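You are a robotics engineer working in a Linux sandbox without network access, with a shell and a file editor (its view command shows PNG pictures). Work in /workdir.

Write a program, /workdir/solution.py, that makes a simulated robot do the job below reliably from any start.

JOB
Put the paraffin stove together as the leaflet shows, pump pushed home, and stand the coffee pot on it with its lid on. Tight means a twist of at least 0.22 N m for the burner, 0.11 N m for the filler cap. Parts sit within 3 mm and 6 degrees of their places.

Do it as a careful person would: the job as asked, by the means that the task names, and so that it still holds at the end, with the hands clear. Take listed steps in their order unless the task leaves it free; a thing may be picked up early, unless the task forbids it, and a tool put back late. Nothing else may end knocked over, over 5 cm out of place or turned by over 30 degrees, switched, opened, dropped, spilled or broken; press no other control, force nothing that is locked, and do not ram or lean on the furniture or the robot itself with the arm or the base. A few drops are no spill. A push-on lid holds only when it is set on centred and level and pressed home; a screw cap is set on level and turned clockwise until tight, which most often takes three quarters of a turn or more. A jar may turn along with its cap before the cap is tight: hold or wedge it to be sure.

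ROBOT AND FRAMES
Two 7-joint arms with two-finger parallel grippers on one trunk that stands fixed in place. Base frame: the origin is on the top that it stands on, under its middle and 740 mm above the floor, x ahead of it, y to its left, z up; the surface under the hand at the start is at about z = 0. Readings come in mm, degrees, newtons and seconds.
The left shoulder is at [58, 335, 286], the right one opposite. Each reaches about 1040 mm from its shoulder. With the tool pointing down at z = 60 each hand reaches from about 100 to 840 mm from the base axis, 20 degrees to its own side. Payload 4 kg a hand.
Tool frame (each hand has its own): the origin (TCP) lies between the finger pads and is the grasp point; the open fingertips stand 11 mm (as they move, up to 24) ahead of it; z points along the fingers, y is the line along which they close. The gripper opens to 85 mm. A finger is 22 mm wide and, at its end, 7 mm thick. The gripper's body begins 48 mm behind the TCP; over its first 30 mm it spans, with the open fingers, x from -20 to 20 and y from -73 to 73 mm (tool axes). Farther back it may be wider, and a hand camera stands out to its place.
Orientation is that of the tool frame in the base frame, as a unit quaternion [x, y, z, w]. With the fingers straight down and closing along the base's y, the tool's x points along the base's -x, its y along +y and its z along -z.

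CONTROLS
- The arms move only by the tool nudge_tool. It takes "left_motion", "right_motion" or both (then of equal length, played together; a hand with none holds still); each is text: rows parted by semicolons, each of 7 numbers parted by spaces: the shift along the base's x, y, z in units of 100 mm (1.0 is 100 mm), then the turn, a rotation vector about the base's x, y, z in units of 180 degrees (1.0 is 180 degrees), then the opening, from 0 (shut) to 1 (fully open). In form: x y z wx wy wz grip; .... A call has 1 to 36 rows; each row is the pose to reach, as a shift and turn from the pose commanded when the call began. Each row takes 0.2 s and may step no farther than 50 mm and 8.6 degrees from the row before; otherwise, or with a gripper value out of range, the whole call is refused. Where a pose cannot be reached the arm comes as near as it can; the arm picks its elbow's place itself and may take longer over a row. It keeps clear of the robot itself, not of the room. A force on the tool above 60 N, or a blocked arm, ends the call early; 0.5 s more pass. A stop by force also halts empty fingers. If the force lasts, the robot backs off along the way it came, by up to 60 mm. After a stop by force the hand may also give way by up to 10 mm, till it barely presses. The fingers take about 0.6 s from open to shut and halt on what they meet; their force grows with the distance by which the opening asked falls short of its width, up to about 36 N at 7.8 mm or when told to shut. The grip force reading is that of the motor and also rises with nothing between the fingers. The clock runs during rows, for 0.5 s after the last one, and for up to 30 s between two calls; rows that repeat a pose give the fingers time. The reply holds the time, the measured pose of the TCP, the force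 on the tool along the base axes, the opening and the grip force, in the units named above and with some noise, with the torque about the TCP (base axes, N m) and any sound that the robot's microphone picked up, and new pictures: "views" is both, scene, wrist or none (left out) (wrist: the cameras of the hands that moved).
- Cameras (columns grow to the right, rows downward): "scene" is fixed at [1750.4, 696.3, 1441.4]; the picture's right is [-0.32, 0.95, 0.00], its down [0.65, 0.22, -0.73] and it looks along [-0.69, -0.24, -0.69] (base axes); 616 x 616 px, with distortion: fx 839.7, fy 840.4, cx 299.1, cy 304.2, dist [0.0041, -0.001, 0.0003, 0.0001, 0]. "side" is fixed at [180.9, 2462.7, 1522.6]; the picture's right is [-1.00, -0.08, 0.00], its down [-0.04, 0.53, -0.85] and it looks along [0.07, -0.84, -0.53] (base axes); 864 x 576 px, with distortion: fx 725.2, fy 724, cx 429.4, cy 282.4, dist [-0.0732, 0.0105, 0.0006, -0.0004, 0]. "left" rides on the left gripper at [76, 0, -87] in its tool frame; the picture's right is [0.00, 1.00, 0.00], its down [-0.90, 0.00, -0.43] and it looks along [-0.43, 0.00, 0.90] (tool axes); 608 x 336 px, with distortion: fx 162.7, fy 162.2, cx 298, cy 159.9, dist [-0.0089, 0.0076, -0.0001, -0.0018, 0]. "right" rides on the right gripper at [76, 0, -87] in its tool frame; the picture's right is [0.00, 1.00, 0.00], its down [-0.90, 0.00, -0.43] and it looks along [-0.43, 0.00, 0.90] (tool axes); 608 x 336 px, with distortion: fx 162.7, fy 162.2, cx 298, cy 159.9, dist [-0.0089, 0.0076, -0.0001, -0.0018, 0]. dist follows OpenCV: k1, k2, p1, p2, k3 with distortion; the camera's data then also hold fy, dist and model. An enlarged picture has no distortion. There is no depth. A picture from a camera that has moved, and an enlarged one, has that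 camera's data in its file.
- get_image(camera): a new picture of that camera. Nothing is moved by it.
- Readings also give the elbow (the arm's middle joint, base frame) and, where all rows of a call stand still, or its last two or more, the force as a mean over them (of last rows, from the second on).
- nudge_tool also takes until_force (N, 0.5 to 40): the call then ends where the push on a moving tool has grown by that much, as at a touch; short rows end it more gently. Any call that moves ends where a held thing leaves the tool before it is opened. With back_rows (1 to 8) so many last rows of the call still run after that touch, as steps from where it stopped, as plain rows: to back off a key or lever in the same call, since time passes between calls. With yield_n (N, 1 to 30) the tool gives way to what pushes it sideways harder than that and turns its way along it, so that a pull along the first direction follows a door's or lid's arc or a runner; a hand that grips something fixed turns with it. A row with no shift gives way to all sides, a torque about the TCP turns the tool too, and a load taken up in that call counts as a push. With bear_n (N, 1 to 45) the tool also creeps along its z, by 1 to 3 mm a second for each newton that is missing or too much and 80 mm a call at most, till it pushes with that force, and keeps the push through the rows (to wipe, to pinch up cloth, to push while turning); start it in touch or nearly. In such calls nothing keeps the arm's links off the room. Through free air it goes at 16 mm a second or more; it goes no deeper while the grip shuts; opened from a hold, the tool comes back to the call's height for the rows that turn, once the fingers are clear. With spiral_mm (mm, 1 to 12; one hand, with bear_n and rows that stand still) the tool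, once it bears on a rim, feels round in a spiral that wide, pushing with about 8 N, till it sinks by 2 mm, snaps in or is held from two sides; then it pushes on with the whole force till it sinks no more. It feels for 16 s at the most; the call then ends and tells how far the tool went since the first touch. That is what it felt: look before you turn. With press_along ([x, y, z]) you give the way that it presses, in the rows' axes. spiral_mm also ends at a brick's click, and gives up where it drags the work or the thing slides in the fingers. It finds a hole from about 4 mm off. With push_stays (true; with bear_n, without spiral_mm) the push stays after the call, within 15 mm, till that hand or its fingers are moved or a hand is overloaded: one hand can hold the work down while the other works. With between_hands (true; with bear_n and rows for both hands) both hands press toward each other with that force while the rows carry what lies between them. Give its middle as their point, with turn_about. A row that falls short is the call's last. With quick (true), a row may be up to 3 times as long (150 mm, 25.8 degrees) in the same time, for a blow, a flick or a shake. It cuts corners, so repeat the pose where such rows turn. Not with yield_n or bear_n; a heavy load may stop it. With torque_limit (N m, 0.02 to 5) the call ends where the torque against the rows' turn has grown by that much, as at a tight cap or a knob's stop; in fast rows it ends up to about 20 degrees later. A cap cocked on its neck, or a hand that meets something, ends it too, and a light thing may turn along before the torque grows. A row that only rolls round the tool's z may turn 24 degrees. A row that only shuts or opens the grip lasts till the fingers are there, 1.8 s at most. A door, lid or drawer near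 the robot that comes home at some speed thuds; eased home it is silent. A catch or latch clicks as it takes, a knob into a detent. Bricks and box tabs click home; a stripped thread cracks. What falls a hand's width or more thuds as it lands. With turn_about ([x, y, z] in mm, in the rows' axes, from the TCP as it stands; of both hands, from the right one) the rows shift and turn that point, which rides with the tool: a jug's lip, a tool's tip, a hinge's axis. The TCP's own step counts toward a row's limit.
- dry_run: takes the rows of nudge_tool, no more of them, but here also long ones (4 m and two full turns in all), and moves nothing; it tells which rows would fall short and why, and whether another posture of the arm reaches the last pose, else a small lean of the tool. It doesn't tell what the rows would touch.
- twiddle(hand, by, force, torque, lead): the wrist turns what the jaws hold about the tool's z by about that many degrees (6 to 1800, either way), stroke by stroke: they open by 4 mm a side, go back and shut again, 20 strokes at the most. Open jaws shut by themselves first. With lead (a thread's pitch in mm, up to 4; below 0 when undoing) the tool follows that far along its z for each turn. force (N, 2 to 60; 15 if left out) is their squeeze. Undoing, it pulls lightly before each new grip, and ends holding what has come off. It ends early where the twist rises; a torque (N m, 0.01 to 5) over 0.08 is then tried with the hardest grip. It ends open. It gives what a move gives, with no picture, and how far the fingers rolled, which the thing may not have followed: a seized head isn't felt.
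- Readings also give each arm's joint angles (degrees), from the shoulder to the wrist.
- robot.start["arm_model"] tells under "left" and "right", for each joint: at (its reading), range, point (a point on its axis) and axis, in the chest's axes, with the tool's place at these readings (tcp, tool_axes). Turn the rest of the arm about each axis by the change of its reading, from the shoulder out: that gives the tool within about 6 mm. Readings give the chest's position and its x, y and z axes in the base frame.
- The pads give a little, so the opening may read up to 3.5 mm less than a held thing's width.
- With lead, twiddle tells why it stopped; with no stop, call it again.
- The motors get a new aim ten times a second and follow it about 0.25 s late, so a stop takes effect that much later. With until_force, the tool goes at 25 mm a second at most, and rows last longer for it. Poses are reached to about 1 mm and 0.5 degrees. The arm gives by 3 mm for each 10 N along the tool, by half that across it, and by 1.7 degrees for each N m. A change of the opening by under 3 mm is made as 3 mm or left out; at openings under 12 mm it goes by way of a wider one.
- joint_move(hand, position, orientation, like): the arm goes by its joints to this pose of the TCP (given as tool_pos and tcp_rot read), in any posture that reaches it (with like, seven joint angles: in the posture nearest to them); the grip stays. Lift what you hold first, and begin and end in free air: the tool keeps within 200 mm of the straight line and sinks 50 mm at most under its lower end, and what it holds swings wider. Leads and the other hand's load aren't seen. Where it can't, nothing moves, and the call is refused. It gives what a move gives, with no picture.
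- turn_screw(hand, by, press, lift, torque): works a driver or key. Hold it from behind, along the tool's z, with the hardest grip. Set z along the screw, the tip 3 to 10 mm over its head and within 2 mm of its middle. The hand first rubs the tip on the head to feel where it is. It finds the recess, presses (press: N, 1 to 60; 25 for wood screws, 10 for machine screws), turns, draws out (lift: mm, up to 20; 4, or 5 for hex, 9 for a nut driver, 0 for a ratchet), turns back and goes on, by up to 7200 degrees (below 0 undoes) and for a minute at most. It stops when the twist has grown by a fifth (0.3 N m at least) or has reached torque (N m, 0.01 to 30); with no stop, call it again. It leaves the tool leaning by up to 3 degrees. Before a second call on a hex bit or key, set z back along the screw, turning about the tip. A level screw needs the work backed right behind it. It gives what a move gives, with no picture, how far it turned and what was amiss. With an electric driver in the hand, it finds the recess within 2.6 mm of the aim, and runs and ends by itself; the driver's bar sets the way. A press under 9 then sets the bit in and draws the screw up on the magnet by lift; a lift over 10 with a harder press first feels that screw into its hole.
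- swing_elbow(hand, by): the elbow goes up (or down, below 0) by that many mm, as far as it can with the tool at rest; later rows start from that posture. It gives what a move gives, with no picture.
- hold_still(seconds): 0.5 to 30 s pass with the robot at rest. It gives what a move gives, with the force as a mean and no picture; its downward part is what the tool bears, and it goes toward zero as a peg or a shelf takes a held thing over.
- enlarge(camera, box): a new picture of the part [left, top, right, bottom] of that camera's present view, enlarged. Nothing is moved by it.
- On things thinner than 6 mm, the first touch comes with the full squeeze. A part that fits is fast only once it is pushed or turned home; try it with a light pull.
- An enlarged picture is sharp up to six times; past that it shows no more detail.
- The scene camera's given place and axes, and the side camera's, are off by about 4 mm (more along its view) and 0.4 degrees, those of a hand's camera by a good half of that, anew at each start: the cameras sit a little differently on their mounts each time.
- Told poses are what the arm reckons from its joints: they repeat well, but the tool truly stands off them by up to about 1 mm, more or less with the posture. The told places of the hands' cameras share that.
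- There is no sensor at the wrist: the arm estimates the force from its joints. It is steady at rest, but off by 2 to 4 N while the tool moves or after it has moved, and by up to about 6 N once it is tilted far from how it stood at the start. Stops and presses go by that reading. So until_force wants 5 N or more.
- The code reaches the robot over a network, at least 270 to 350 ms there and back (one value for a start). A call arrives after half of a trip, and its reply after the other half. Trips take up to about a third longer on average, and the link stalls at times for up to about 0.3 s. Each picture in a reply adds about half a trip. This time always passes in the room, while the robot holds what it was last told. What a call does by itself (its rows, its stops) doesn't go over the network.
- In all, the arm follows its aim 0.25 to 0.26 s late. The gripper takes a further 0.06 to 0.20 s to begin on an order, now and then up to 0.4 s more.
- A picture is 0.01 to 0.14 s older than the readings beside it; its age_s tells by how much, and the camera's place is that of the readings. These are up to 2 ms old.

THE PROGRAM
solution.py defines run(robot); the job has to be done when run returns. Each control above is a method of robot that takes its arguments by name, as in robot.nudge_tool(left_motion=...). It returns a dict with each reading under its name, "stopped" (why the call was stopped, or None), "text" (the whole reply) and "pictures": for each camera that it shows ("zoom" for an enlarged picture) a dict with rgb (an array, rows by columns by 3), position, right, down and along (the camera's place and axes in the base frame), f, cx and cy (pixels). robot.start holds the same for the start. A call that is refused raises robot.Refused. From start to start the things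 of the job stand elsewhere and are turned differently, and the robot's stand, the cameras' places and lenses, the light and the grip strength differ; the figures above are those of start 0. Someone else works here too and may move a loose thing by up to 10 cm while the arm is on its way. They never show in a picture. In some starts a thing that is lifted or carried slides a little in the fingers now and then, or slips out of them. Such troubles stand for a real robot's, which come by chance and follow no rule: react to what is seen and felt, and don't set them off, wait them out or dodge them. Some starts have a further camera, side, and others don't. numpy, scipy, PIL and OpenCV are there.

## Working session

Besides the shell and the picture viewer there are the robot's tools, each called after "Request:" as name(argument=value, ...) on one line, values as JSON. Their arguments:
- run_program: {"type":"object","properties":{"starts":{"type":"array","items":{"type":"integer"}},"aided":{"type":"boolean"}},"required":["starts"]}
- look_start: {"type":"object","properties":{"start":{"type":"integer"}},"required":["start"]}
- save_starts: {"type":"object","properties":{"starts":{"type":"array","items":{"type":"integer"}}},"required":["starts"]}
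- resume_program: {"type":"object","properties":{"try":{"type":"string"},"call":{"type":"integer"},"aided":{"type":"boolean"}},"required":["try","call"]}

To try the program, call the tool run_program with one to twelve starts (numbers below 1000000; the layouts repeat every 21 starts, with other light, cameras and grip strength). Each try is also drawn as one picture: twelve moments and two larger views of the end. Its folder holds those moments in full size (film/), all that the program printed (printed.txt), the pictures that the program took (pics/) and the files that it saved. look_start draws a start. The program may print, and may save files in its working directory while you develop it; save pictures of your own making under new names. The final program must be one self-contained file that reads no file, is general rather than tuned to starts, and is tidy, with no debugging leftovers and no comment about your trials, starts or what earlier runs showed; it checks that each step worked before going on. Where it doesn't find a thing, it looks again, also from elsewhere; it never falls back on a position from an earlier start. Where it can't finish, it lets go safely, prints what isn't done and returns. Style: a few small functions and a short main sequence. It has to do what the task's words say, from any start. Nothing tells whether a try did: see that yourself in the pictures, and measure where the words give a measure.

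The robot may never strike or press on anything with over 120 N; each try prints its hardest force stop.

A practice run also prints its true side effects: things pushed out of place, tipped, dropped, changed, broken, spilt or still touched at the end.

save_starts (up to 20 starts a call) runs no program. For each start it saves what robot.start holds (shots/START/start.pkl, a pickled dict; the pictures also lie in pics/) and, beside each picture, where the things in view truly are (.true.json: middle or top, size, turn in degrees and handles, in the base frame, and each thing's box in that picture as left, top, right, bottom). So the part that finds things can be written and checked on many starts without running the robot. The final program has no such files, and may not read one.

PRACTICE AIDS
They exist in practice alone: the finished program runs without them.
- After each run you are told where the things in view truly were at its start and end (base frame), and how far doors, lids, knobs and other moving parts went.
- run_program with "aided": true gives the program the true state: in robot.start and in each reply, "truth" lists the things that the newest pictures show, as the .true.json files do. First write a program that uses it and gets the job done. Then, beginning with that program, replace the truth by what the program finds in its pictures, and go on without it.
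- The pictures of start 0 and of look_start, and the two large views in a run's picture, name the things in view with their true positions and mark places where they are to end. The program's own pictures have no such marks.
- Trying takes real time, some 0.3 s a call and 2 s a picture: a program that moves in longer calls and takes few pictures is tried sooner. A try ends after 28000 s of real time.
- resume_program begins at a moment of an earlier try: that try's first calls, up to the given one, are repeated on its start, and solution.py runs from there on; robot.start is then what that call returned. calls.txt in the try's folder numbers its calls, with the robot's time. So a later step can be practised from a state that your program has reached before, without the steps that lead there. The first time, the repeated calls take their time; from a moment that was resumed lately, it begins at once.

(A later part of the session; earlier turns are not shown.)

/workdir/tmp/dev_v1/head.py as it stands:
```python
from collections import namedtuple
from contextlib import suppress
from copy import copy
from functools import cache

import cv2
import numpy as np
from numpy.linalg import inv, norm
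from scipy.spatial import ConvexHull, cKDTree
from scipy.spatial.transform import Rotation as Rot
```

```bash
cd /workdir; cat dev/head.py dev/geo.py dev/vision.py
```

```text
from collections import namedtuple
from contextlib import suppress
from copy import copy
from functools import cache, cached_property

import cv2
import numpy as np
from numpy.linalg import inv, norm
from scipy.spatial import ConvexHull, cKDTree
from scipy.spatial.transform import Rotation as Rot

# ---------------------------------------------------------------- geometry

X, Y, Z = np.eye(3)


def unit(v):
    return v / (np.linalg.norm(v, axis=-1, keepdims=True) + 1e-12)


def frame(p=(0, 0, 0), R=np.eye(3)):
    T = np.eye(4)
    T[:3, :3], T[:3, 3] = R, p
    return T


def shift(x=0, y=0, z=0):
    return frame((x, y, z))


def turn(axis, degrees):
    return frame(R=Rot.from_rotvec(unit(np.asarray(axis, float)) * np.radians(degrees)).as_matrix())


def apply(T, points):
    return np.asarray(points, float) @ T[:3, :3].T + T[:3, 3]


def grid(x=0, y=0, z=0, step=2):
    """Shifts in those steps, up to those distances either way."""
    axes = [np.arange(-(reach // step), reach // step + 1) * step for reach in (x, y, z)]
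    return np.array([frame(p) for p in np.stack(np.meshgrid(*axes), -1).reshape(-1, 3)])


def turns(axis, reach, step):
    """Turns in those steps, up to that angle either way."""
    return np.array([turn(axis, angle) for angle in np.arange(-(reach // step), reach // step + 1) * step])


def product(A, B):
    """Each pose of A followed by each of B."""
    return (A[:, None] @ B).reshape(-1, 4, 4)


def twisted(T, v):
    """T after a small shift v[:3] and turn v[3:] (radians) in its own axes."""
    return T @ frame(v[:3], Rot.from_rotvec(v[3:]).as_matrix())


def between(A, B, fraction):
    swing = Rot.from_matrix(B[:3, :3] @ A[:3, :3].T).as_rotvec()
    return frame(A[:3, 3] + fraction * (B[:3, 3] - A[:3, 3]), Rot.from_rotvec(fraction * swing).as_matrix() @ A[:3, :3])


def apart(A, B):
    """Distance (mm) and angle (degrees) between two poses."""
    return norm(A[:3, 3] - B[:3, 3]), np.degrees(Rot.from_matrix(A[:3, :3].T @ B[:3, :3]).magnitude())


def tilt(T):
    """Degrees by which the z axis of a pose (or of each of an array of poses) is off the vertical."""
    return np.degrees(np.arccos(np.minimum(1, np.abs(T[..., 2, 2]))))


def lathe(*profile, n=32):
    """Corners of a round body from its (radius, height) pairs."""
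    a = np.arange(n) * 2 * np.pi / n
    return np.vstack([np.c_[r * np.cos(a), r * np.sin(a), np.full(n, z)] for r, z in profile])


def box(x0, x1, y0, y1, z0, z1):
    return np.array([(x, y, z) for x in (x0, x1) for y in (y0, y1) for z in (z0, z1)], float)


def plate(outline, thickness):
    return np.array([(x, y, z) for x, z in outline for y in (-thickness / 2, thickness / 2)], float)


def rod(a, b, r0, r1=None):
    a, b = np.asarray(a, float), np.asarray(b, float)
    R = Rot.align_vectors([b - a], [Z])[0].as_matrix()
    return apply(frame(a, R), lathe((r0, 0), (r1 or r0, np.linalg.norm(b - a)), n=12))


def oblong(x0, x1, y0, y1, z):
    return np.array([(x0, y0, z), (x1, y0, z), (x1, y1, z), (x0, y1, z)], float)


def surface_points(a, b, c):
    n = int(max(norm(b - a), norm(c - a), norm(c - b)) / 4) + 1
    i, j = np.triu_indices(n + 1)
    return a + np.outer(i / n, b - a) + np.outer(1 - j / n, c - a)


def thinned(points, cell):
    return points[np.unique(np.floor(points / cell), axis=0, return_index=True)[1]]


class Shape:
    """A thing made of convex pieces; loops are further edges on upward faces (holes, rims)."""

    def __init__(self, pieces, loops=(), step=1.5, symmetric=False):
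        self.pieces, self.loops, self.planes, edges = list(pieces), list(loops), [], []
        for corners in pieces:
            hull = ConvexHull(corners)
            self.planes.append(np.unique(hull.equations.round(4), axis=0))
            normals = hull.equations[:, :3]
            for i, (face, others) in enumerate(zip(hull.simplices, hull.neighbors)):
                for k, j in enumerate(others):
                    if j > i and normals[i] @ normals[j] < 0.9999:
                        edges.append((*corners[np.delete(face, k)], normals[i], normals[j]))
        for loop in loops:
            up = unit(np.cross(loop, np.roll(loop, -1, 0)).sum(0))
            edges += [(a, b, up, 0 * up) for a, b in zip(loop, np.roll(loop, -1, 0))]
        a, b, n1, n2 = np.array(edges).transpose(1, 0, 2)
        length = np.linalg.norm(b - a, axis=1)
        count = np.maximum(1, np.rint(length / step)).astype(int)
        of = np.repeat(np.arange(len(a)), count)
        along = np.concatenate([(np.arange(c) + 0.5) / c for c in count])[:, None]
        self.points, self.tangents = a[of] + along * (b - a)[of], unit(b - a)[of]
        self.n1, self.n2, self.length = n1[of], n2[of], (length / count)[of]
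        self.crease = (self.n1 * self.n2).sum(1) < 0.6
        self.corners = np.vstack(pieces)
        low, high = self.corners.min(0), self.corners.max(0)
        self.middle, self.radius, self.symmetric, self.samples = (low + high) / 2, norm(high - low) / 2, symmetric, {}
        self.marks = np.array([low, high, low * [1, 0, 0] + high * [0, 1, 1]]) * ([0, 0, 1] if symmetric else 1)

    @cached_property
    def skin(self):
        """Points all over the surface."""
        return thinned(np.vstack([surface_points(*piece[face]) for piece in self.pieces for face in ConvexHull(piece).simplices]), 4)

    def joined(self, other, *poses):
        """This shape together with another one in each of the poses."""
        return Shape(self.pieces + [apply(pose, piece) for pose in poses for piece in other.pieces],
                     self.loops + [apply(pose, loop) for pose in poses for loop in other.loops])

    def hides(self, eye, points):
        """Which points lie behind or within the shape, seen from the eye (all in its own frame)."""
        hidden = np.zeros(len(points), bool)
        for planes in self.planes:
            start = planes[:, :3] @ eye + planes[:, 3] + 0.15
            rate = (points - eye) @ planes[:, :3].T
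            t = -start / np.where(np.abs(rate) < 1e-9, 1e-9, rate)
            enter = np.where(rate <= -1e-9, t, 0).max(1)
            hidden |= enter < np.minimum(1, np.where(rate > -1e-9, t, 1).min(1))
        return hidden

    def edges(self, eye):
        """Indices of the edge points that the eye sees, and which of them are on an outline."""
        ray = unit(eye - self.points)
        f1, f2 = (ray * self.n1).sum(1), (ray * self.n2).sum(1)
        outline = f1 * f2 < 0
        index = np.flatnonzero(outline | (self.crease & (np.maximum(f1, f2) > 0.1)))
        index = index[~self.hides(eye, self.points[index])]
        return index, outline[index]

    def sample(self, key, eye, count):
        """Indices of that many points spread over the edges that the eye sees; they are kept for eyes of the same key."""
        if (key, count) not in self.samples:
            index, outline = self.edges(eye)
            weight = np.cumsum(self.length[index] * np.where(outline, 1, 0.5))
            self.samples[key, count] = index[np.searchsorted(weight, (np.arange(count) + 0.5) / count * weight[-1])]
        return self.samples[key, count]

    def rests(self):
        """The poses in which it can lie on a table, apart from its turn about the vertical."""
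        planes, centre, rests = np.unique(ConvexHull(self.corners).equations.round(3), axis=0), self.skin.mean(0), {}
        for plane in planes:
            foot = centre - (plane[:3] @ centre + plane[3]) * plane[:3]
            if (planes[:, :3] @ foot + planes[:, 3]).max() < 0.1 and plane[:3] @ centre + plane[3] > -1.3 * self.radius:
                key = tuple(np.round(4 * plane[2 if self.symmetric else 0:3]))
                rests.setdefault(key, frame(-plane[3] * Z, Rot.align_vectors([-Z], [plane[:3]])[0].as_matrix()))
        return list(rests.values())
# ---------------------------------------------------------------- fitting shapes to pictures

class View:
    """An enlarged picture from a hand's camera; mount is that camera's correction (shared, 4 x 4)."""

    def __init__(self, picture, mount):
        axes = np.c_[picture["right"], picture["down"], picture["along"]]
        self.told = frame(picture["position"], Rot.from_matrix(axes).as_matrix())
        self.mount, self.f, self.centre = mount, picture["f"], np.array([picture["cx"], picture["cy"]])
        self.rgb, self.size = picture["rgb"], np.array(picture["rgb"].shape[1::-1])
        self.lab = cv2.GaussianBlur(cv2.cvtColor(np.float32(self.rgb) / 255, cv2.COLOR_RGB2Lab), (0, 0), 0.7)
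        self.blockers, self.fingers = [], []

    @property
    def pose(self):
        return self.told @ self.mount

    def project(self, points):
        local = apply(inv(self.pose), points)
        return self.centre + self.f * local[..., :2] / np.maximum(local[..., 2:], 1)

    def within(self, pixels, margin=3):
        return ((pixels > margin) & (pixels < self.size - 1 - margin)).all(-1)

    def open_pixels(self):
        """A mask of the pixels that lie inside the picture's border and don't show the fingers."""
        mask = np.zeros(self.size[::-1], np.uint8)
        mask[2:-2, 2:-2] = 1
        for piece in self.fingers:
            cv2.fillConvexPoly(mask, cv2.convexHull(np.int32(self.project(piece).clip(-1e4, 1e4))), 0)
        return mask

    def clear(self, points):
        """Which points are in the picture and not behind something known."""
        clear = self.within(self.project(points))
        for shape, pose in self.blockers:
            clear[clear] = ~shape.hides(apply(inv(pose), self.pose[:3, 3]), apply(inv(pose), points[clear]))
        return clear


def pick_from(image, pixels):
    """Interpolated values of an image at an array (n, m, 2) of pixels."""
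    return cv2.remap(image, np.float32(pixels), None, cv2.INTER_LINEAR, borderMode=cv2.BORDER_REPLICATE)


class Trace:
    """The edge points of a shape in one view, and the picture's edges near each of them."""

    def __init__(self, shape, pose, view, reach):
        eye = apply(inv(pose), view.pose[:3, 3])
        index, outline = shape.edges(eye)
        keep = view.clear(apply(pose, shape.points[index]))
        index, outline = index[keep], outline[keep]
        self.view, self.local = view, shape.points[index]
        world = apply(pose, self.local)
        self.pixels = view.project(world)
        self.scale = view.f / max(30, apply(inv(view.pose), pose[:3, 3])[2])
        step = view.project(apply(pose, self.local + 0.1 * shape.tangents[index])) - self.pixels
        self.tangent = unit(step)
        self.normal = self.tangent[:, ::-1] * [1, -1]
        self.weight = shape.length[index] * norm(step, axis=1) * 10 / self.scale * np.where(outline, 1, 0.5)
        self.offsets = self.strength = np.zeros((0, 1))
        if len(index):
            self.find_edges(int(reach * self.scale) + 3)

    def find_edges(self, half):
        s = np.arange(-half, half + 1.0)
        line = self.pixels[:, None] + s[:, None] * self.normal[:, None]
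        lab = sum(pick_from(self.view.lab, line + k * self.tangent[:, None]) for k in (-2, -1, 0, 1, 2)) / 5
        g = norm(lab[:, 2:] - lab[:, :-2], axis=2) / 2
        before, here, after = g[:, :-2], g[:, 1:-1], g[:, 2:]
        peak = (here > before) & (here >= after)
        self.offsets = s[2:-2] + 0.5 * (before - after) / np.minimum(before - 2 * here + after, -1e-6) * peak
        self.strength = peak * here ** 2 / (here ** 2 + 1.5 ** 2) * (0.7 + 0.3 * here / (here + 5))

    def residuals(self, pose, sigma):
        """Distance (px) from each point to the edges near it, and how well each is matched (0 to 1)."""
        moved = ((self.view.project(apply(pose, self.local)) - self.pixels) * self.normal).sum(1)
        gap = self.offsets - moved[:, None]
        near = self.strength * np.exp(-0.5 * (gap / max(0.8, sigma * self.scale)) ** 2)
        return (near * gap).sum(1) / (near.sum(1) + 1e-9), near.max(1)

    def slopes(self, pose):
        """How the points move along their normals with a twist of the shape, and of the camera."""
        camera = self.view.pose
        p = apply(inv(camera) @ pose, self.local)
        g = np.c_[self.normal, -(self.normal * p[:, :2]).sum(1) / p[:, 2]] * self.view.f / p[:, 2:]
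        h = g @ camera[:3, :3].T @ pose[:3, :3]
        return np.c_[h, np.cross(self.local, h)], -np.c_[g, np.cross(p, g)]


def refine(shape, pose, views, spread, reach=2.0, mount=None, about=None):
    """Fits a pose to the views; spread is how far (mm, degrees) each of its six freedoms may be off, in its own axes
    or in those of the pose "about". With mount, that camera correction is fitted as well.
    Gives the pose and the share of its edges that were found."""
    spread = np.r_[spread, np.multiply([3, 3, 3, 0.3, 0.3, 0.3], mount is not None)]
    axes = np.eye(12)
    if about is not None:
        own = inv(about) @ pose
        axes[:3, :3] = axes[3:6, 3:6] = own[:3, :3]
        axes[:3, 3:6] = np.cross(own[:3, 3], own[:3, :3].T).T
    axes /= (spread * np.tile([1, 1, 1] + [np.pi / 180] * 3, 2) + 1e-5)[:, None]
    prior, total = axes.T @ axes, np.zeros(12)
    for start, end in ((reach / 2, reach / 4), (reach / 4, 0.2)):
        traces = [t for t in (Trace(shape, pose, view, 2.5 * start) for view in views) if len(t.local)]
        for sigma in np.geomspace(start, end, 8):
            H, b = prior, -prior @ total
            for trace in traces:
                gap, match = trace.residuals(pose, sigma)
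                J = np.hstack(trace.slopes(pose))
                w = trace.weight * match / (match + 0.2) / (3 * trace.scale * max(sigma, 0.3)) ** 2
                H, b = H + J.T @ (J * w[:, None]), b + J.T @ (w * gap)
            step = np.linalg.solve(H, b)
            total += step
            pose = twisted(pose, step[:6])
            if mount is not None:
                mount[:] = twisted(mount, step[6:])
    found = sum(t.weight @ t.residuals(pose, 0.4)[1] for t in traces)
    return pose, found / (sum(t.weight.sum() for t in traces) + 10)


def edge_maps(view, blur):
    """For each of eight directions, how clear an edge runs that way within blur pixels of each pixel."""
    lab = cv2.GaussianBlur(view.lab, (0, 0), max(0.3, blur / 4))
    gx, gy = (cv2.Sobel(lab, cv2.CV_32F, dx, 1 - dx) / 8 for dx in (1, 0))
    xx, yy, xy = (gx * gx).sum(2), (gy * gy).sum(2), (gx * gy).sum(2)
    power, across = np.hypot(xx - yy, 2 * xy), np.arctan2(2 * xy, xx - yy)
    strength = power / (power + 1.5 ** 2) * (0.7 + 0.3 * power / (power + 25))
    strength *= power > 0.5 * cv2.dilate(power, np.ones((3, 3)))
    disc = cv2.getStructuringElement(cv2.MORPH_ELLIPSE, (2 * round(blur) + 1,) * 2)
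    maps = np.array([cv2.dilate(strength * np.maximum(0, -np.cos(across - k * np.pi / 4)) ** 3, disc) for k in range(8)], np.float32)
    maps -= 0.5 * np.roll(maps, 4, 0)
    return np.array([cv2.GaussianBlur(m, (0, 0), blur / 2) for m in maps])


def matches(shape, poses, view, maps, count):
    """How well about count of the shape's edge points lie on edges of the view, in each of many poses."""
    scores, middles = np.zeros(len(poses)), poses[:, :3, :3] @ np.float32(shape.middle) + poses[:, :3, 3]
    near = np.flatnonzero(view.within(view.project(middles), -shape.radius * view.f / max(30, view.pose[2, 3] - middles[0, 2])))
    local = np.float32(inv(view.pose)) @ np.float32(poses[near])
    eyes = -np.einsum("nji,nj->ni", local[:, :3, :3], local[:, :3, 3])
    keys = np.round(6 * unit(eyes - shape.middle)) @ [1, 20, 400]
    order = np.argsort(keys)
    for group in np.split(order, np.flatnonzero(np.diff(keys[order])) + 1) if len(near) else ():
        index = shape.sample(keys[group[0]], eyes[group[len(group) // 2]], count)
        for part in np.array_split(group, 1 + len(group) * count // 50000):
            R = local[part, :3, :3].reshape(-1, 3)
            p, t = ((R @ np.float32(a[index].T)).reshape(len(part), 3, -1) for a in (shape.points, shape.tangents))
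            p += local[part, :3, 3:]
            u, v = p[:, 0] / np.maximum(p[:, 2], 1), p[:, 1] / np.maximum(p[:, 2], 1)
            way = np.rint(np.arctan2(t[:, 1] - v * t[:, 2], t[:, 0] - u * t[:, 2]) * (8 / np.pi)).astype(int) % 8
            u, v = (np.clip(np.rint(view.f * w + float(c)), 0, int(n) - 1).astype(int) for w, c, n in zip((u, v), view.centre, view.size))
            scores[near[part]] = maps[way, v, u].mean(1)
    return scores


def search(shape, poses, views, slack, number):
    """That number of unlike poses which suit the views best, from many that lie about slack mm apart."""
    maps = []
    for view in views:
        distance = np.median(norm(poses[:, :3, 3] - view.pose[:3, 3], axis=1))
        maps.append(edge_maps(view, max(1, 0.5 * slack * view.f / distance)) * view.open_pixels())
    for count, kept in ((24, max(1500, len(poses) // 15)), (150, 1500)):
        scores = sum(matches(shape, poses, view, m, count) for view, m in zip(views, maps))
        poses = poses[np.argsort(-scores)[:kept]]
    marks, best = poses[:, :3, :3] @ shape.marks.T + poses[:, :3, 3:], []
    while len(poses) and len(best) < number:
        best.append(poses[0])
        unlike = norm(marks - marks[0], axis=1).max(1) > 2 * slack
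        poses, marks = poses[unlike], marks[unlike]
    return best
```

```bash
cd /workdir; cat dev/motion.py dev/parts.py
```

```text
# ---------------------------------------------------------------- the arms

DOWN = frame(R=np.diag([-1.0, 1, -1]))
FULL = 85.0
JOINT_LIMITS = np.array([(-168, 168), (-120, 120), (-1, 1), (14, 141), (-168, 168), (-113, 113), (-168, 168)])


class Failed(Exception):
    """A step could not be done."""


def fingertip(opening):
    """How far the fingertips stand ahead of the TCP."""
    return np.sqrt(57.15 ** 2 - (opening / 2 - 5.5) ** 2) - 32.85


def hand_spheres(opening):
    """The gripper, its camera and the wrist as rows of x, y, z, radius in the tool frame."""
    tip, y = fingertip(opening), opening / 2
    finger = [(x, y + 3.5, tip - z, 3.5) for x in (-8, 0, 8) for z in (3, 11, 19)]
    finger += [(x, y + r, tip - z, r) for x in (-4, 4) for z, r in ((28, 8), (38, 10), (52, 13))]
    finger += [(0, 0.6 * y + 27, -48, 14), (0, 27, -65, 20), (0, 53, -68, 20), (0, 40, -92, 26)]
    finger += [(78, 12, -99, 20), (78, 34, -99, 20)]
    body = [(0, 0, -68, 22), (0, 0, -112, 42), (50, 0, -120, 28), (0, 0, -165, 62)]
    body += [(0, 0, z, 48) for z in (-220, -265, -310)]
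    return np.array(finger + [(x, -y, z, r) for x, y, z, r in finger] + body, float)


@cache
def finger_shape(opening):
    """The fingers and the palm, as far as they block the hand's camera."""
    tip, y = fingertip(opening), opening / 2
    finger = np.vstack([box(-11.5, 11.5, y - 0.5, y + 8, tip - 1, tip + 0.5), box(-14, 14, y - 0.5, y + 14, tip - 38, tip - 20)])
    link = np.vstack([box(-13, 13, y + 1, y + 24, tip - 50, tip - 39), box(-15, 15, 14, 66, -84, -72)])
    mirror = np.array([1, -1, 1])
    return Shape([finger, finger * mirror, link, link * mirror, box(-21, 21, -40, 40, -90, -54)], step=50)


def ball_points(spheres):
    a = np.arange(60)
    z = 1 - (2 * a + 1) / 60
    ball = np.c_[np.sqrt(1 - z * z) * np.cos(2.4 * a), np.sqrt(1 - z * z) * np.sin(2.4 * a), z]
    return (spheres[:, None, :3] + spheres[:, None, 3:] * ball).reshape(-1, 3)


def chain(a, b, radius, count):
    return np.c_[np.linspace(a, b, count), np.full(count, radius)]


def beyond(value, start, scale):
    return np.maximum(0, value - start) / scale


class Arm:
    """The geometry of one arm. A posture is a row of seven joint angles, signed alike for both arms;
    planned postures keep the elbow straight above the line from the shoulder to the wrist."""

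    def __init__(self, cell, side):
        model = cell.reading["arm_model"][side]
        points = np.array([*model["point"], model["tcp"]]) + cell.reading["chest position"]
        self.cell, self.side, self.shoulder = cell, side, np.r_[points[0, :2], points[1, 2]]
        self.upper, self.fore, self.length = norm(np.diff(points[[1, 3, 5, 7]], axis=0), axis=1)
        self.outward = np.sign(self.shoulder[1])
        self.signs = np.where([1, 0, 1, 0, 1, 0, 1], self.outward, 1) * [-1, 1, 1, 1, 1, 1, 1]
        self.held, self.in_hand, self.width = None, None, 0

    def read(self, name):
        return np.array(self.cell.reading[f"{self.side}_{name}"], float)

    @property
    def pose(self):
        return frame(self.read("tool_pos"), Rot.from_quat(self.read("tcp_rot")).as_matrix())

    @property
    def posture(self):
        return self.read("joint angles") * self.signs

    @property
    def opening(self):
        return min(FULL, float(self.read("opening")))

    @property
    def other(self):
        return next(hand for hand in self.cell.hands if hand is not self)

    def forward(self, postures):
        """Elbow, wrist and tool pose for each posture."""
        upper = Rot.from_euler("ZYZ", postures[:, :3], degrees=True)
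        fore = upper * Rot.from_euler("YZ", postures[:, 3:5], degrees=True)
        tool = fore * Rot.from_euler("YZ", postures[:, 5:] + [0, 180], degrees=True)
        elbow = self.shoulder + self.upper * upper.apply(Z)
        wrist = elbow + self.fore * fore.apply(Z)
        poses = np.tile(np.eye(4), (len(postures), 1, 1))
        poses[:, :3, :3], poses[:, :3, 3] = tool.as_matrix(), wrist + self.length * tool.apply(Z)
        return elbow, wrist, poses

    def inverse(self, poses):
        """The posture for each tool pose; it lies outside the joint limits where the pose is out of reach."""
        x, y, z = (poses[:, :3, 3] - self.length * poses[:, :3, 2] - self.shoulder).T
        bend = np.arccos(np.clip((x * x + y * y + z * z - self.upper ** 2 - self.fore ** 2) / (2 * self.upper * self.fore), -1, 1))
        lift = np.arctan2(np.hypot(x, y), z) - np.arctan2(self.fore * np.sin(bend), self.upper + self.fore * np.cos(bend))
        bearing = np.arctan2(y, x)
        M = Rot.from_euler("ZY", np.c_[bearing, lift + bend]).as_matrix().transpose(0, 2, 1) @ poses[:, :3, :3]
        side = np.where(M[:, 0, 2] < -0.4 * np.abs(M[:, 1, 2]), -1, 1)
        roll, spin = np.arctan2(side * M[:, 1, 2], side * M[:, 0, 2]), np.arctan2(-side * M[:, 2, 1], side * M[:, 2, 0])
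        return np.degrees(np.c_[bearing, lift, 0 * lift, bend, roll, side * np.arccos(np.clip(M[:, 2, 2], -1, 1)), spin])

    def strain(self, postures):
        """How awkward each posture is; infinite where it can't be taken."""
        bearing, _, _, bend, _, wrist, spin = np.abs(postures).T
        strain = (beyond(-bend, -45, 15) + beyond(bend, 128, 8) + beyond(-wrist, -28, 10) + beyond(wrist, 102, 8)
                  + beyond(spin, 125, 30) + beyond(bearing, 100, 25))
        return np.where(((postures > JOINT_LIMITS[:, 0]) & (postures < JOINT_LIMITS[:, 1])).all(1), strain, np.inf)

    def spheres(self, postures, opening, load=False):
        """The hand, (with load) what it holds, and the arm, as spheres in the base frame for each posture."""
        local = hand_spheres(opening)
        if load and self.held:
            skin = thinned(apply(self.in_hand, self.held.shape.skin), 14)
            local = np.vstack([local, np.c_[skin, np.full(len(skin), 5)]])
        elbow, wrist, poses = self.forward(postures)
        arm = [wrist + f * (elbow - wrist) for f in (0.2, 0.4, 0.6, 0.8, 1)]
        arm += [elbow + f * (self.shoulder - elbow) for f in (0.15, 0.3, 0.45, 0.6)]
        centres = local[:, :3] @ poses[:, :3, :3].transpose(0, 2, 1) + poses[:, None, :3, 3]
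        return np.concatenate([centres, np.stack(arm, 1)], 1), np.r_[local[:, 3], np.full(len(arm), 52)]

    def body_points(self, *tools):
        """Points on the arm as it stands now, or with its tool in each of the given poses."""
        centres, radii = self.spheres(self.inverse(np.array(tools)) if tools else self.posture[None], self.opening, True)
        return ball_points(np.vstack([part for c in centres for part in (np.c_[c, radii], chain(c[-1], self.shoulder, 52, 5))]))

    def outline(self):
        """The arm's links, as far as they block a view."""
        (elbow,), (wrist,), (pose,) = self.forward(self.posture[None])
        joints = [self.shoulder * [1, 1, 0], self.shoulder, elbow, wrist, apply(pose, -130 * Z)]
        return Shape([rod(a, b, 48) for a, b in zip(joints, joints[1:])], step=500)

    def clearance(self, postures, obstacles, opening=None, load=False):
        """The least gap (mm, up to 40) to the obstacles and the wall in each posture; below 0 where it meets the table."""
        centres, radii = self.spheres(postures, self.opening if opening is None else opening, load)
        gaps = np.empty(centres.shape[:2])
        for group in (radii < 15, radii >= 15):
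            gaps[:, group] = obstacles.query(centres[:, group], distance_upper_bound=radii[group].max() + 40)[0]
        if self.cell.wall is not None:
            gaps = np.minimum(gaps, self.cell.wall[2] - centres[..., :2] @ self.cell.wall[:2])
        height = centres[..., 2] - radii
        gaps = np.minimum(gaps - radii, np.where(radii > 4, height, np.where(height < 0.5, -1, 40)))
        return np.minimum(gaps.min(1), 40)

    def raised(self, posture, height):
        """The posture with the tool at least this high, as far as the arm allows."""
        _, (wrist,), (pose,) = self.forward(posture[None])
        x, y, z = wrist - self.shoulder
        z = min(620, z + max(0, height - pose[2, 3]))
        scale = min(1, np.sqrt(max((self.upper + self.fore - 25) ** 2 - z * z, 1)) / np.hypot(x, y))
        result = self.inverse((frame(self.shoulder + [scale * x, scale * y, z] - wrist) @ pose)[None])[0]
        if np.abs(result - posture)[[4, 6]].max() > 100:
            result[4:] = posture[4:]
        return np.clip(result, *JOINT_LIMITS.T)

    def route(self, goal):
        """Postures along a clear way from the present one to the goal, or None."""
        obstacles = self.cell.obstacles(extra=self.other.body_points())
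        start, ends = self.posture, np.array([self.posture, goal])
        at_ends, places = self.clearance(ends, obstacles, load=True), self.forward(ends)[2][:, :3, 3]

        def clear(corners, wanted=12):
            postures = sweep(corners, [2, 2, 2, 2, 3.5, 3.5, 8])
            from_ends = norm(self.forward(postures)[2][:, None, :3, 3] - places, axis=2)
            near_ends = (at_ends - 1 - (wanted < 20) * at_ends.clip(0) / 3 + wanted * from_ends / 200).min(1)
            return (self.clearance(postures, obstacles, load=True) >= np.minimum(wanted, near_ends)).all()

        ways = [[start, goal]] + [[start, self.raised(start, z), self.raised(goal, z), goal] for z in (160, 230, 300, 370, 440, 520)]
        return next((way for wanted in (30, 15) for way in ways if clear(way, wanted)), None) or explore(start, goal, clear)


def sweep(corners, steps):
    """Postures along straight lines between the given ones, no further apart than the steps."""
    lines = [np.linspace(a, b, int(np.abs((b - a) / steps).max()) + 2)[1:] for a, b in zip(corners, corners[1:])]
    return np.vstack([corners[0], *lines])


def explore(start, goal, clear):
    """A way between two postures, from trees of random steps that grow from both until they meet, or None."""
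    trees, random, weights = ([[start]], [[goal]]), np.random.default_rng(0), [1, 1, 0, 1, 0.5, 0.5, 0.2]
    for i in range(600):
        aim = random.uniform((-120, -30, 0, 30, -80, 15, -160), (120, 60, 0, 135, 80, 110, 160))
        branch = min(trees[i % 2], key=lambda way: norm((way[-1] - aim) * weights))
        tip = branch[-1] + (aim - branch[-1]) * min(1, random.uniform(5, 50) / norm((aim - branch[-1]) * weights))
        if clear([branch[-1], tip]):
            trees[i % 2].append(branch + [tip])
            nearest = min(trees[1 - i % 2], key=lambda way: norm((way[-1] - tip) * weights))
            if clear([tip, nearest[-1]]):
                rest, way = (branch + [tip] + nearest[::-1])[::-1 if i % 2 else 1], [start]
                while len(rest) > 1:
                    rest = rest[next((k for k in range(len(rest) - 1, 1, -1) if clear([rest[0], rest[k]])), 1):]
                    way.append(rest[0])
                return way
    return None


class Hand(Arm):
    """An arm's moves, its gripper and its camera. Its duty (parked, watching, holding) lasts until it moves."""

    def __init__(self, cell, side):
        super().__init__(cell, side)
        picture = cell.reading["pictures"][side]
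        self.mount, self.duty, self.aim, self.grip = np.eye(4), None, self.pose, FULL
        self.camera = inv(self.pose) @ View(picture, self.mount).told
        self.f, self.centre, self.size = picture["f"], np.array([picture["cx"], picture["cy"]]), np.array(picture["rgb"].shape[1::-1])

    def command(self, control, **arguments):
        """Any call that moves this hand. Gives why it was stopped, or None."""
        before = self.pose
        stopped = self.cell.call(control, **arguments)["stopped"]
        self.duty, self.aim = None, self.pose
        if self.held:
            self.held.pose = self.pose @ self.in_hand
            if self.opening < max(0.5 * self.width, self.width - 8):
                thing, self.held = self.held, None
                thing.pose, thing.lost = between(before, self.pose, 0.5) @ self.in_hand, True
                thing.pose[2, 3] = 0
                raise Failed(f"the {thing.kind} slipped out of the fingers")
        return stopped

    def play(self, poses, **options):
        """One call of rows. Gives why it was stopped, or None."""
        here = self.aim
        rows = [(*(T[:3, 3] - here[:3, 3]) / 100, *Rot.from_matrix(T[:3, :3] @ here[:3, :3].T).as_rotvec() / np.pi, self.grip / FULL) for T in poses]
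        options[f"{self.side}_motion"] = "; ".join(" ".join(f"{v:.5f}" for v in row) for row in rows)
        stopped = self.command("nudge_tool", **options)
        if not stopped and "bear_n" not in options:
            self.aim = poses[-1]
        return stopped

    def move(self, goal, step=30, **options):
        """A straight move, with rows of about that many mm. Gives why it was stopped, or None."""
        distance, angle = apart(self.aim, goal)
        count = min(36, int(max(distance / step, angle / 6)) + 1)
        return self.play([between(self.aim, goal, (i + 1) / count) for i in range(count)], **options)

    def settle(self, goal, step=30):
        """A straight move in free air."""
        for _ in range(3):
            if self.move(goal, step):
                raise Failed(f"the {self.side} hand was stopped on its way")
            distance, angle = apart(self.pose, goal)
            if distance < 1.2 and angle < 0.8:
                break
            self.aim = self.pose

    def take_posture(self, goal):
        """Goes to a posture by a clear way. Gives whether it got there."""
        way = self.route(goal)
        if way is None:
            return False
        corners = way[:1] + [after for before, after in zip(way, way[1:]) if np.abs(after - before).max() > 0.3]
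        postures = sweep(corners, [50, 40, 60, 50, 70, 60, 170])[1:]
        for posture, pose in zip(postures, self.forward(postures)[2] if len(postures) else ()):
            try:
                stopped = self.command("joint_move", hand=self.side, position=pose[:3, 3].tolist(), like=(posture * self.signs).tolist(),
                                       orientation=Rot.from_matrix(pose[:3, :3]).as_quat().tolist())
            except self.cell.robot.Refused:
                return False
            if stopped:
                raise Failed(f"the {self.side} hand was stopped on its way")
            self.aim = pose
        return True

    def travel(self, goal):
        if not self.take_posture(self.inverse(goal[None])[0]):
            raise Failed(f"the {self.side} arm found no clear way")

        if opening != self.grip:
            self.grip = opening
            self.play([self.aim])

    def park(self, insist=True):
        """Takes the hand high up and outward, as far aside as the wall allows; the other one first, if need be."""
        if self.duty == "parked":
            return
        postures = np.array([(self.outward * bearing, -5, 0, 60, 0, 105, 0) for bearing in (60, 45, 30, 15, 0, -15, -30)], float)
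        roomy = self.clearance(postures, self.cell.obstacles(), FULL) >= 39
        if any(self.take_posture(posture) for posture in postures[roomy][:2]):
            self.duty = "parked"
        elif insist:
            self.other.park(False)
            self.park(False)
        else:
            raise Failed(f"the {self.side} arm found no way aside")

    def picture(self, middle=0, part=1):
        """That part of the camera's picture (by its width) round a pixel."""
        half = self.size / 2 * np.clip(part, 1 / 6, 1)
        middle = np.clip(middle, half, self.size - half)
        reply = self.cell.call("enlarge", camera=self.side, box=[int(v) for v in (*(middle - half), *(middle + half))])
        view = View(reply["pictures"]["zoom"], self.mount)
        for hand in self.cell.hands:
            fingers = finger_shape(round(hand.opening))
            view.blockers += [(fingers, hand.pose), (hand.outline(), np.eye(4))]
            view.fingers += [apply(hand.pose, piece) for piece in fingers.pieces if hand is self]
        return view

    def pixels_of(self, points):
        """Where the points lie in the camera's picture, and the pixels to a mm there."""
        local = apply(inv(self.pose @ self.camera @ self.mount), points)
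        scale = self.f / np.maximum(local[:, 2:], 30)
        return self.centre + scale * local[:, :2], scale

    def zoom(self, points, margin=8):
        """An enlarged picture that holds the points, with a margin in mm."""
        pixels, scale = self.pixels_of(points)
        low, high = (pixels - margin * scale).min(0), (pixels + margin * scale).max(0)
        return self.picture((low + high) / 2, ((high - low) / self.size).max())

    def mosaic(self, points):
        """Pictures with about one pixel to a mm that hold as many of the points as are in view."""
        pixels, scale = self.pixels_of(points)
        pixels, part = pixels[((pixels > 0) & (pixels < self.size * [1, 0.75])).all(1)], np.clip(np.median(scale), 1 / 6, 1)
        tiles, counts = np.unique((pixels - pixels.min(0)) // (part * self.size), axis=0, return_counts=True)
        return [self.picture(pixels.min(0) + (tile + 0.5) * part * self.size, part) for tile in tiles[counts > counts.max() / 5]]

    def go_see(self, point, distance, slant, seen=(), ignored=(), across=0 * X, busy=None):
        """Points the camera at a point from about slant degrees off the vertical, unlike the views already seen and
        square to the direction across. It keeps out of the other arm's way, or of the points that are busy."""
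        aim = apply(self.camera, distance * unit(np.array([0, -0.28, 1])))
        poses = np.array([frame(point) @ turn(Z, yaw) @ turn(Y, lean) @ DOWN @ frame(-aim)
                          for lean in range(-65, 56, 10) for yaw in range(0, 360, 15)])
        postures, cameras = self.inverse(poses), poses @ self.camera
        rays = unit(cameras[:, :3, 3] - point)
        cost = self.strain(postures) + np.abs(np.degrees(np.arccos(rays[:, 2])) - slant) / 12 + tilt(poses) / 60
        cost += np.abs(postures - self.posture).max(1) / 200 + 8 * (rays @ across) ** 2
        for view in seen:
            cost += np.maximum(0, 2 * cameras[:, :3, 0] @ view.told[:3, 0]) + 3 * np.exp((rays @ unit(view.told[:3, 3] - point) - 1) / 0.1)
        arm = self.other.body_points()
        sight = point + rays[:, None] * np.arange(35, distance, 10)[:, None]
        cost += 6 * (self.cell.obstacles(*ignored, extra=arm).query(sight, distance_upper_bound=20)[0].min(1) < 14)
        cost[self.clearance(postures, self.cell.obstacles(extra=arm if busy is None else busy), load=True) < 25] = np.inf
        return any(self.take_posture(postures[i]) for i in np.argsort(cost)[:4] if np.isfinite(cost[i]))


class Cell:
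    """The robot's latest readings and what is known of the things around it."""

    def __init__(self, robot):
        self.robot, self.reading = robot, dict(robot.start)
        self.things, self.wall = [], None
        self.hands = [Hand(self, side) for side in ("left", "right")]
        trunk = [chain((0, 0, 20), (0, 0, 100), 55, 4), chain((-40, 0, 110), (50, 0, 110), 35, 4), chain((0, 0, 100), (-100, 0, 820), 30, 30)]
        trunk += [chain(hand.shoulder * [1, 1, 0], hand.shoulder, 52, 12) for hand in self.hands]
        self.trunk = ball_points(np.vstack(trunk))

    def call(self, control, **arguments):
        reply = getattr(self.robot, control)(**arguments)
        self.reading.update(reply)
        return reply

    def the(self, kind):
        return next(thing for thing in self.things if thing.kind == kind)

    def obstacles(self, *ignored, extra=None):
        ignored += tuple(hand.held for hand in self.hands)
        clouds = [apply(t.pose, t.shape.skin) for t in self.things if t not in ignored and not t.lost]
        return cKDTree(np.vstack([self.trunk, *clouds] + ([] if extra is None else [extra])))
# ---------------------------------------------------------------- the stove's parts (mm)

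SOCKETS = [turn(Z, angle) @ shift(91) for angle in (60, 180, 300)]
FILLER_STUD = shift(-23.9, -45.7)
SPINS = np.array([turn(Z, angle) for angle in range(0, 360, 15)])
TUBE = shift(z=38) @ turn(Y, 90)


def tank_shape():
    """The pump's tube points along x."""
    body = lathe((73.6, 2.9), (81.7, 19), (81.7, 49.7), (75.7, 62), (58, 70), (10, 77), n=48)
    centre = [lathe((8.4, 70), (8.4, 90)), lathe((4.85, 90), (4.85, 103), (3.85, 104), n=16)]
    filler = [lathe((11, 65), (11, 78)), lathe((4.85, 78), (4.85, 87), (3.85, 88), n=16)]
    pieces = [body, *centre, *(apply(FILLER_STUD, piece) for piece in filler), apply(TUBE, lathe((11.2, 70), (11.2, 94)))]
    pieces += [apply(socket, box(-8.2, 8.2, -5.3, 5.3, 2, 58)) for socket in SOCKETS]
    return Shape(pieces, [apply(TUBE, lathe((9, 94.01))), *(apply(socket, oblong(-6.6, 6.6, -3.6, 3.6, 58)) for socket in SOCKETS)])


def turned_shape(*profiles, rims=(), step=1):
    """A round thing, from the profiles of its pieces and the (radius, height) of further rims."""
    sides = 48 if max(profiles[0])[0] > 50 else 32
    return Shape([lathe(*profile, n=sides) for profile in profiles], [lathe(rim) for rim in rims], step, symmetric=True)


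def pump_shape():
    """From the leather at the origin along z to the knob."""
    return turned_shape([(6.9, 0), (6.9, 10.4)], [(2.4, 10.4), (2.4, 78.5)], [(4.7, 50.6), (6.9, 56.6), (6.9, 67)],
                        [(11.4, 67), (11.4, 74.5)], [(8.3, 78.5), (9.8, 80), (9.8, 94.5), (8.3, 96)])


def burner_shape():
    return turned_shape([(10.3, 0), (10.3, 15)], [(23.5, 35.7), (23.5, 43.8)], [(23.5, 43.8), (23.5, 50)],
                        [(7, 40), (7, 55.8), (5.6, 58)], rims=[(21.5, 50)])


def leg_shape():
    """The foot is at the origin and the arm points along -x."""
    return Shape([plate([(-4.8, 0), (4.8, 0), (4.8, 164), (-1.9, 164), (-4.8, 159)], 3.8),
                  plate([(-55.9, 148.7), (-55.9, 156.2), (0, 156.2), (0, 145.6)], 3.4),
                  plate([(-11.4, 146.3), (-4.6, 138.8), (0, 150), (-11.4, 150)], 3.0),
                  plate([(-6.8, 156), (-1.9, 163.8), (0, 156)], 3.0)], step=1)


def pot_shape():
    """The handle points along x."""
    handle = [(44, 0, 76.7), (85, 0, 77.9), (92.7, 0, 48), (88.2, 0, 34), (58, 0, 24)]
    spout = [((-58, 0, 32.3), 9.9), ((-76, 0, 46.7), 7.4), ((-82, 0, 71.8), 5.8), ((-95.6, 0, 88.4), 4.2)]
    pieces = [lathe((55.2, 0.5), (60.8, 5.1), (60.8, 35.6), (40.4, 90.5), n=48)]
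    pieces += [rod(a, b, 5.1) for a, b in zip(handle, handle[1:])] + [rod(a, b, ra, rb) for (a, ra), (b, rb) in zip(spout, spout[1:])]
    return Shape(pieces)


def lid_shape():
    return turned_shape([(38, 0), (38, 9.5)], [(44.1, 9.5), (44.1, 11), (30, 18), (8, 23)], [(4.5, 20), (4.5, 30)],
                        [(11, 30), (11, 37.9), (7.9, 41)])


def stand_shape():
    return Shape([box(-39.7, 39.7, -74.8, 74.8, 0, 10.3)] + [box(14.5, 34.5, y - 8.5, y + 8.5, 10.3, 44.5) for y in (-50, 0, 50)])


LEG_PLACES = [shift(23.9, y, 18) @ turn(Y, -3) for y in (-50, 0, 50)]
HOLDERS = {"leg stand": ("leg", LEG_PLACES), "pump rest": ("pump", [shift(-47, 0, 20) @ turn(Y, 90)])}
SHAPES = {
    "tank": tank_shape(), "pump": pump_shape(), "burner": burner_shape(), "leg": leg_shape(), "pot": pot_shape(), "lid": lid_shape(),
    "filler cap": turned_shape([(13.3, 0), (13.55, 9), (13.55, 17.2), (5, 18)]),
    "spirit cup": turned_shape([(25.2, 0), (25.2, 13.7)], rims=[(22.3, 13.7)]),
    "small cap": turned_shape([(11, 0), (11, 19), (10, 20.1)], rims=[(10, 20.11)]),
    "large cap": turned_shape([(19.6, 0), (19.6, 22.5), (18, 26.2), (3, 28)]),
    "ring": turned_shape([(80.1, 0), (80.1, 8)], rims=[(34.1, 8)], step=1.5),
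    "peg": turned_shape([(27.2, 0), (27.2, 10.2)], [(4.5, 10.2), (4.5, 22)]),
    "leg stand": stand_shape(),
    "pump rest": Shape([box(-50, 50, -20, 20, 0, 5)]),
    "leaflet": Shape([np.vstack([oblong(-210, 210, -97, -95, 0), oblong(-210, 210, 46, 48, 265)])], step=6),
    "table": Shape([box(-700, 700, -440, 440, -1, 0)], step=15),
}


class Thing:
    """Something on the table or on the stove. It is lost while its pose is only a guess."""

    def __init__(self, kind, pose):
        self.kind, self.shape, self.lost = kind, SHAPES[kind], False
        self.rest_at(pose)

    def rest_at(self, pose):
        self.pose, self.level = pose, pose[2, 3]

    def missed(self):
        self.lost = True
        return Failed(f"the {self.kind} is not where it was")

    @property
    def corners(self):
        return apply(self.pose, self.shape.corners)

    @property
    def middle(self):
        return apply(self.pose, self.shape.middle)

    def variants(self, pose):
        """The poses in which the thing is the same as in this one."""
        return pose @ SPINS if self.shape.symmetric else pose[None]
```

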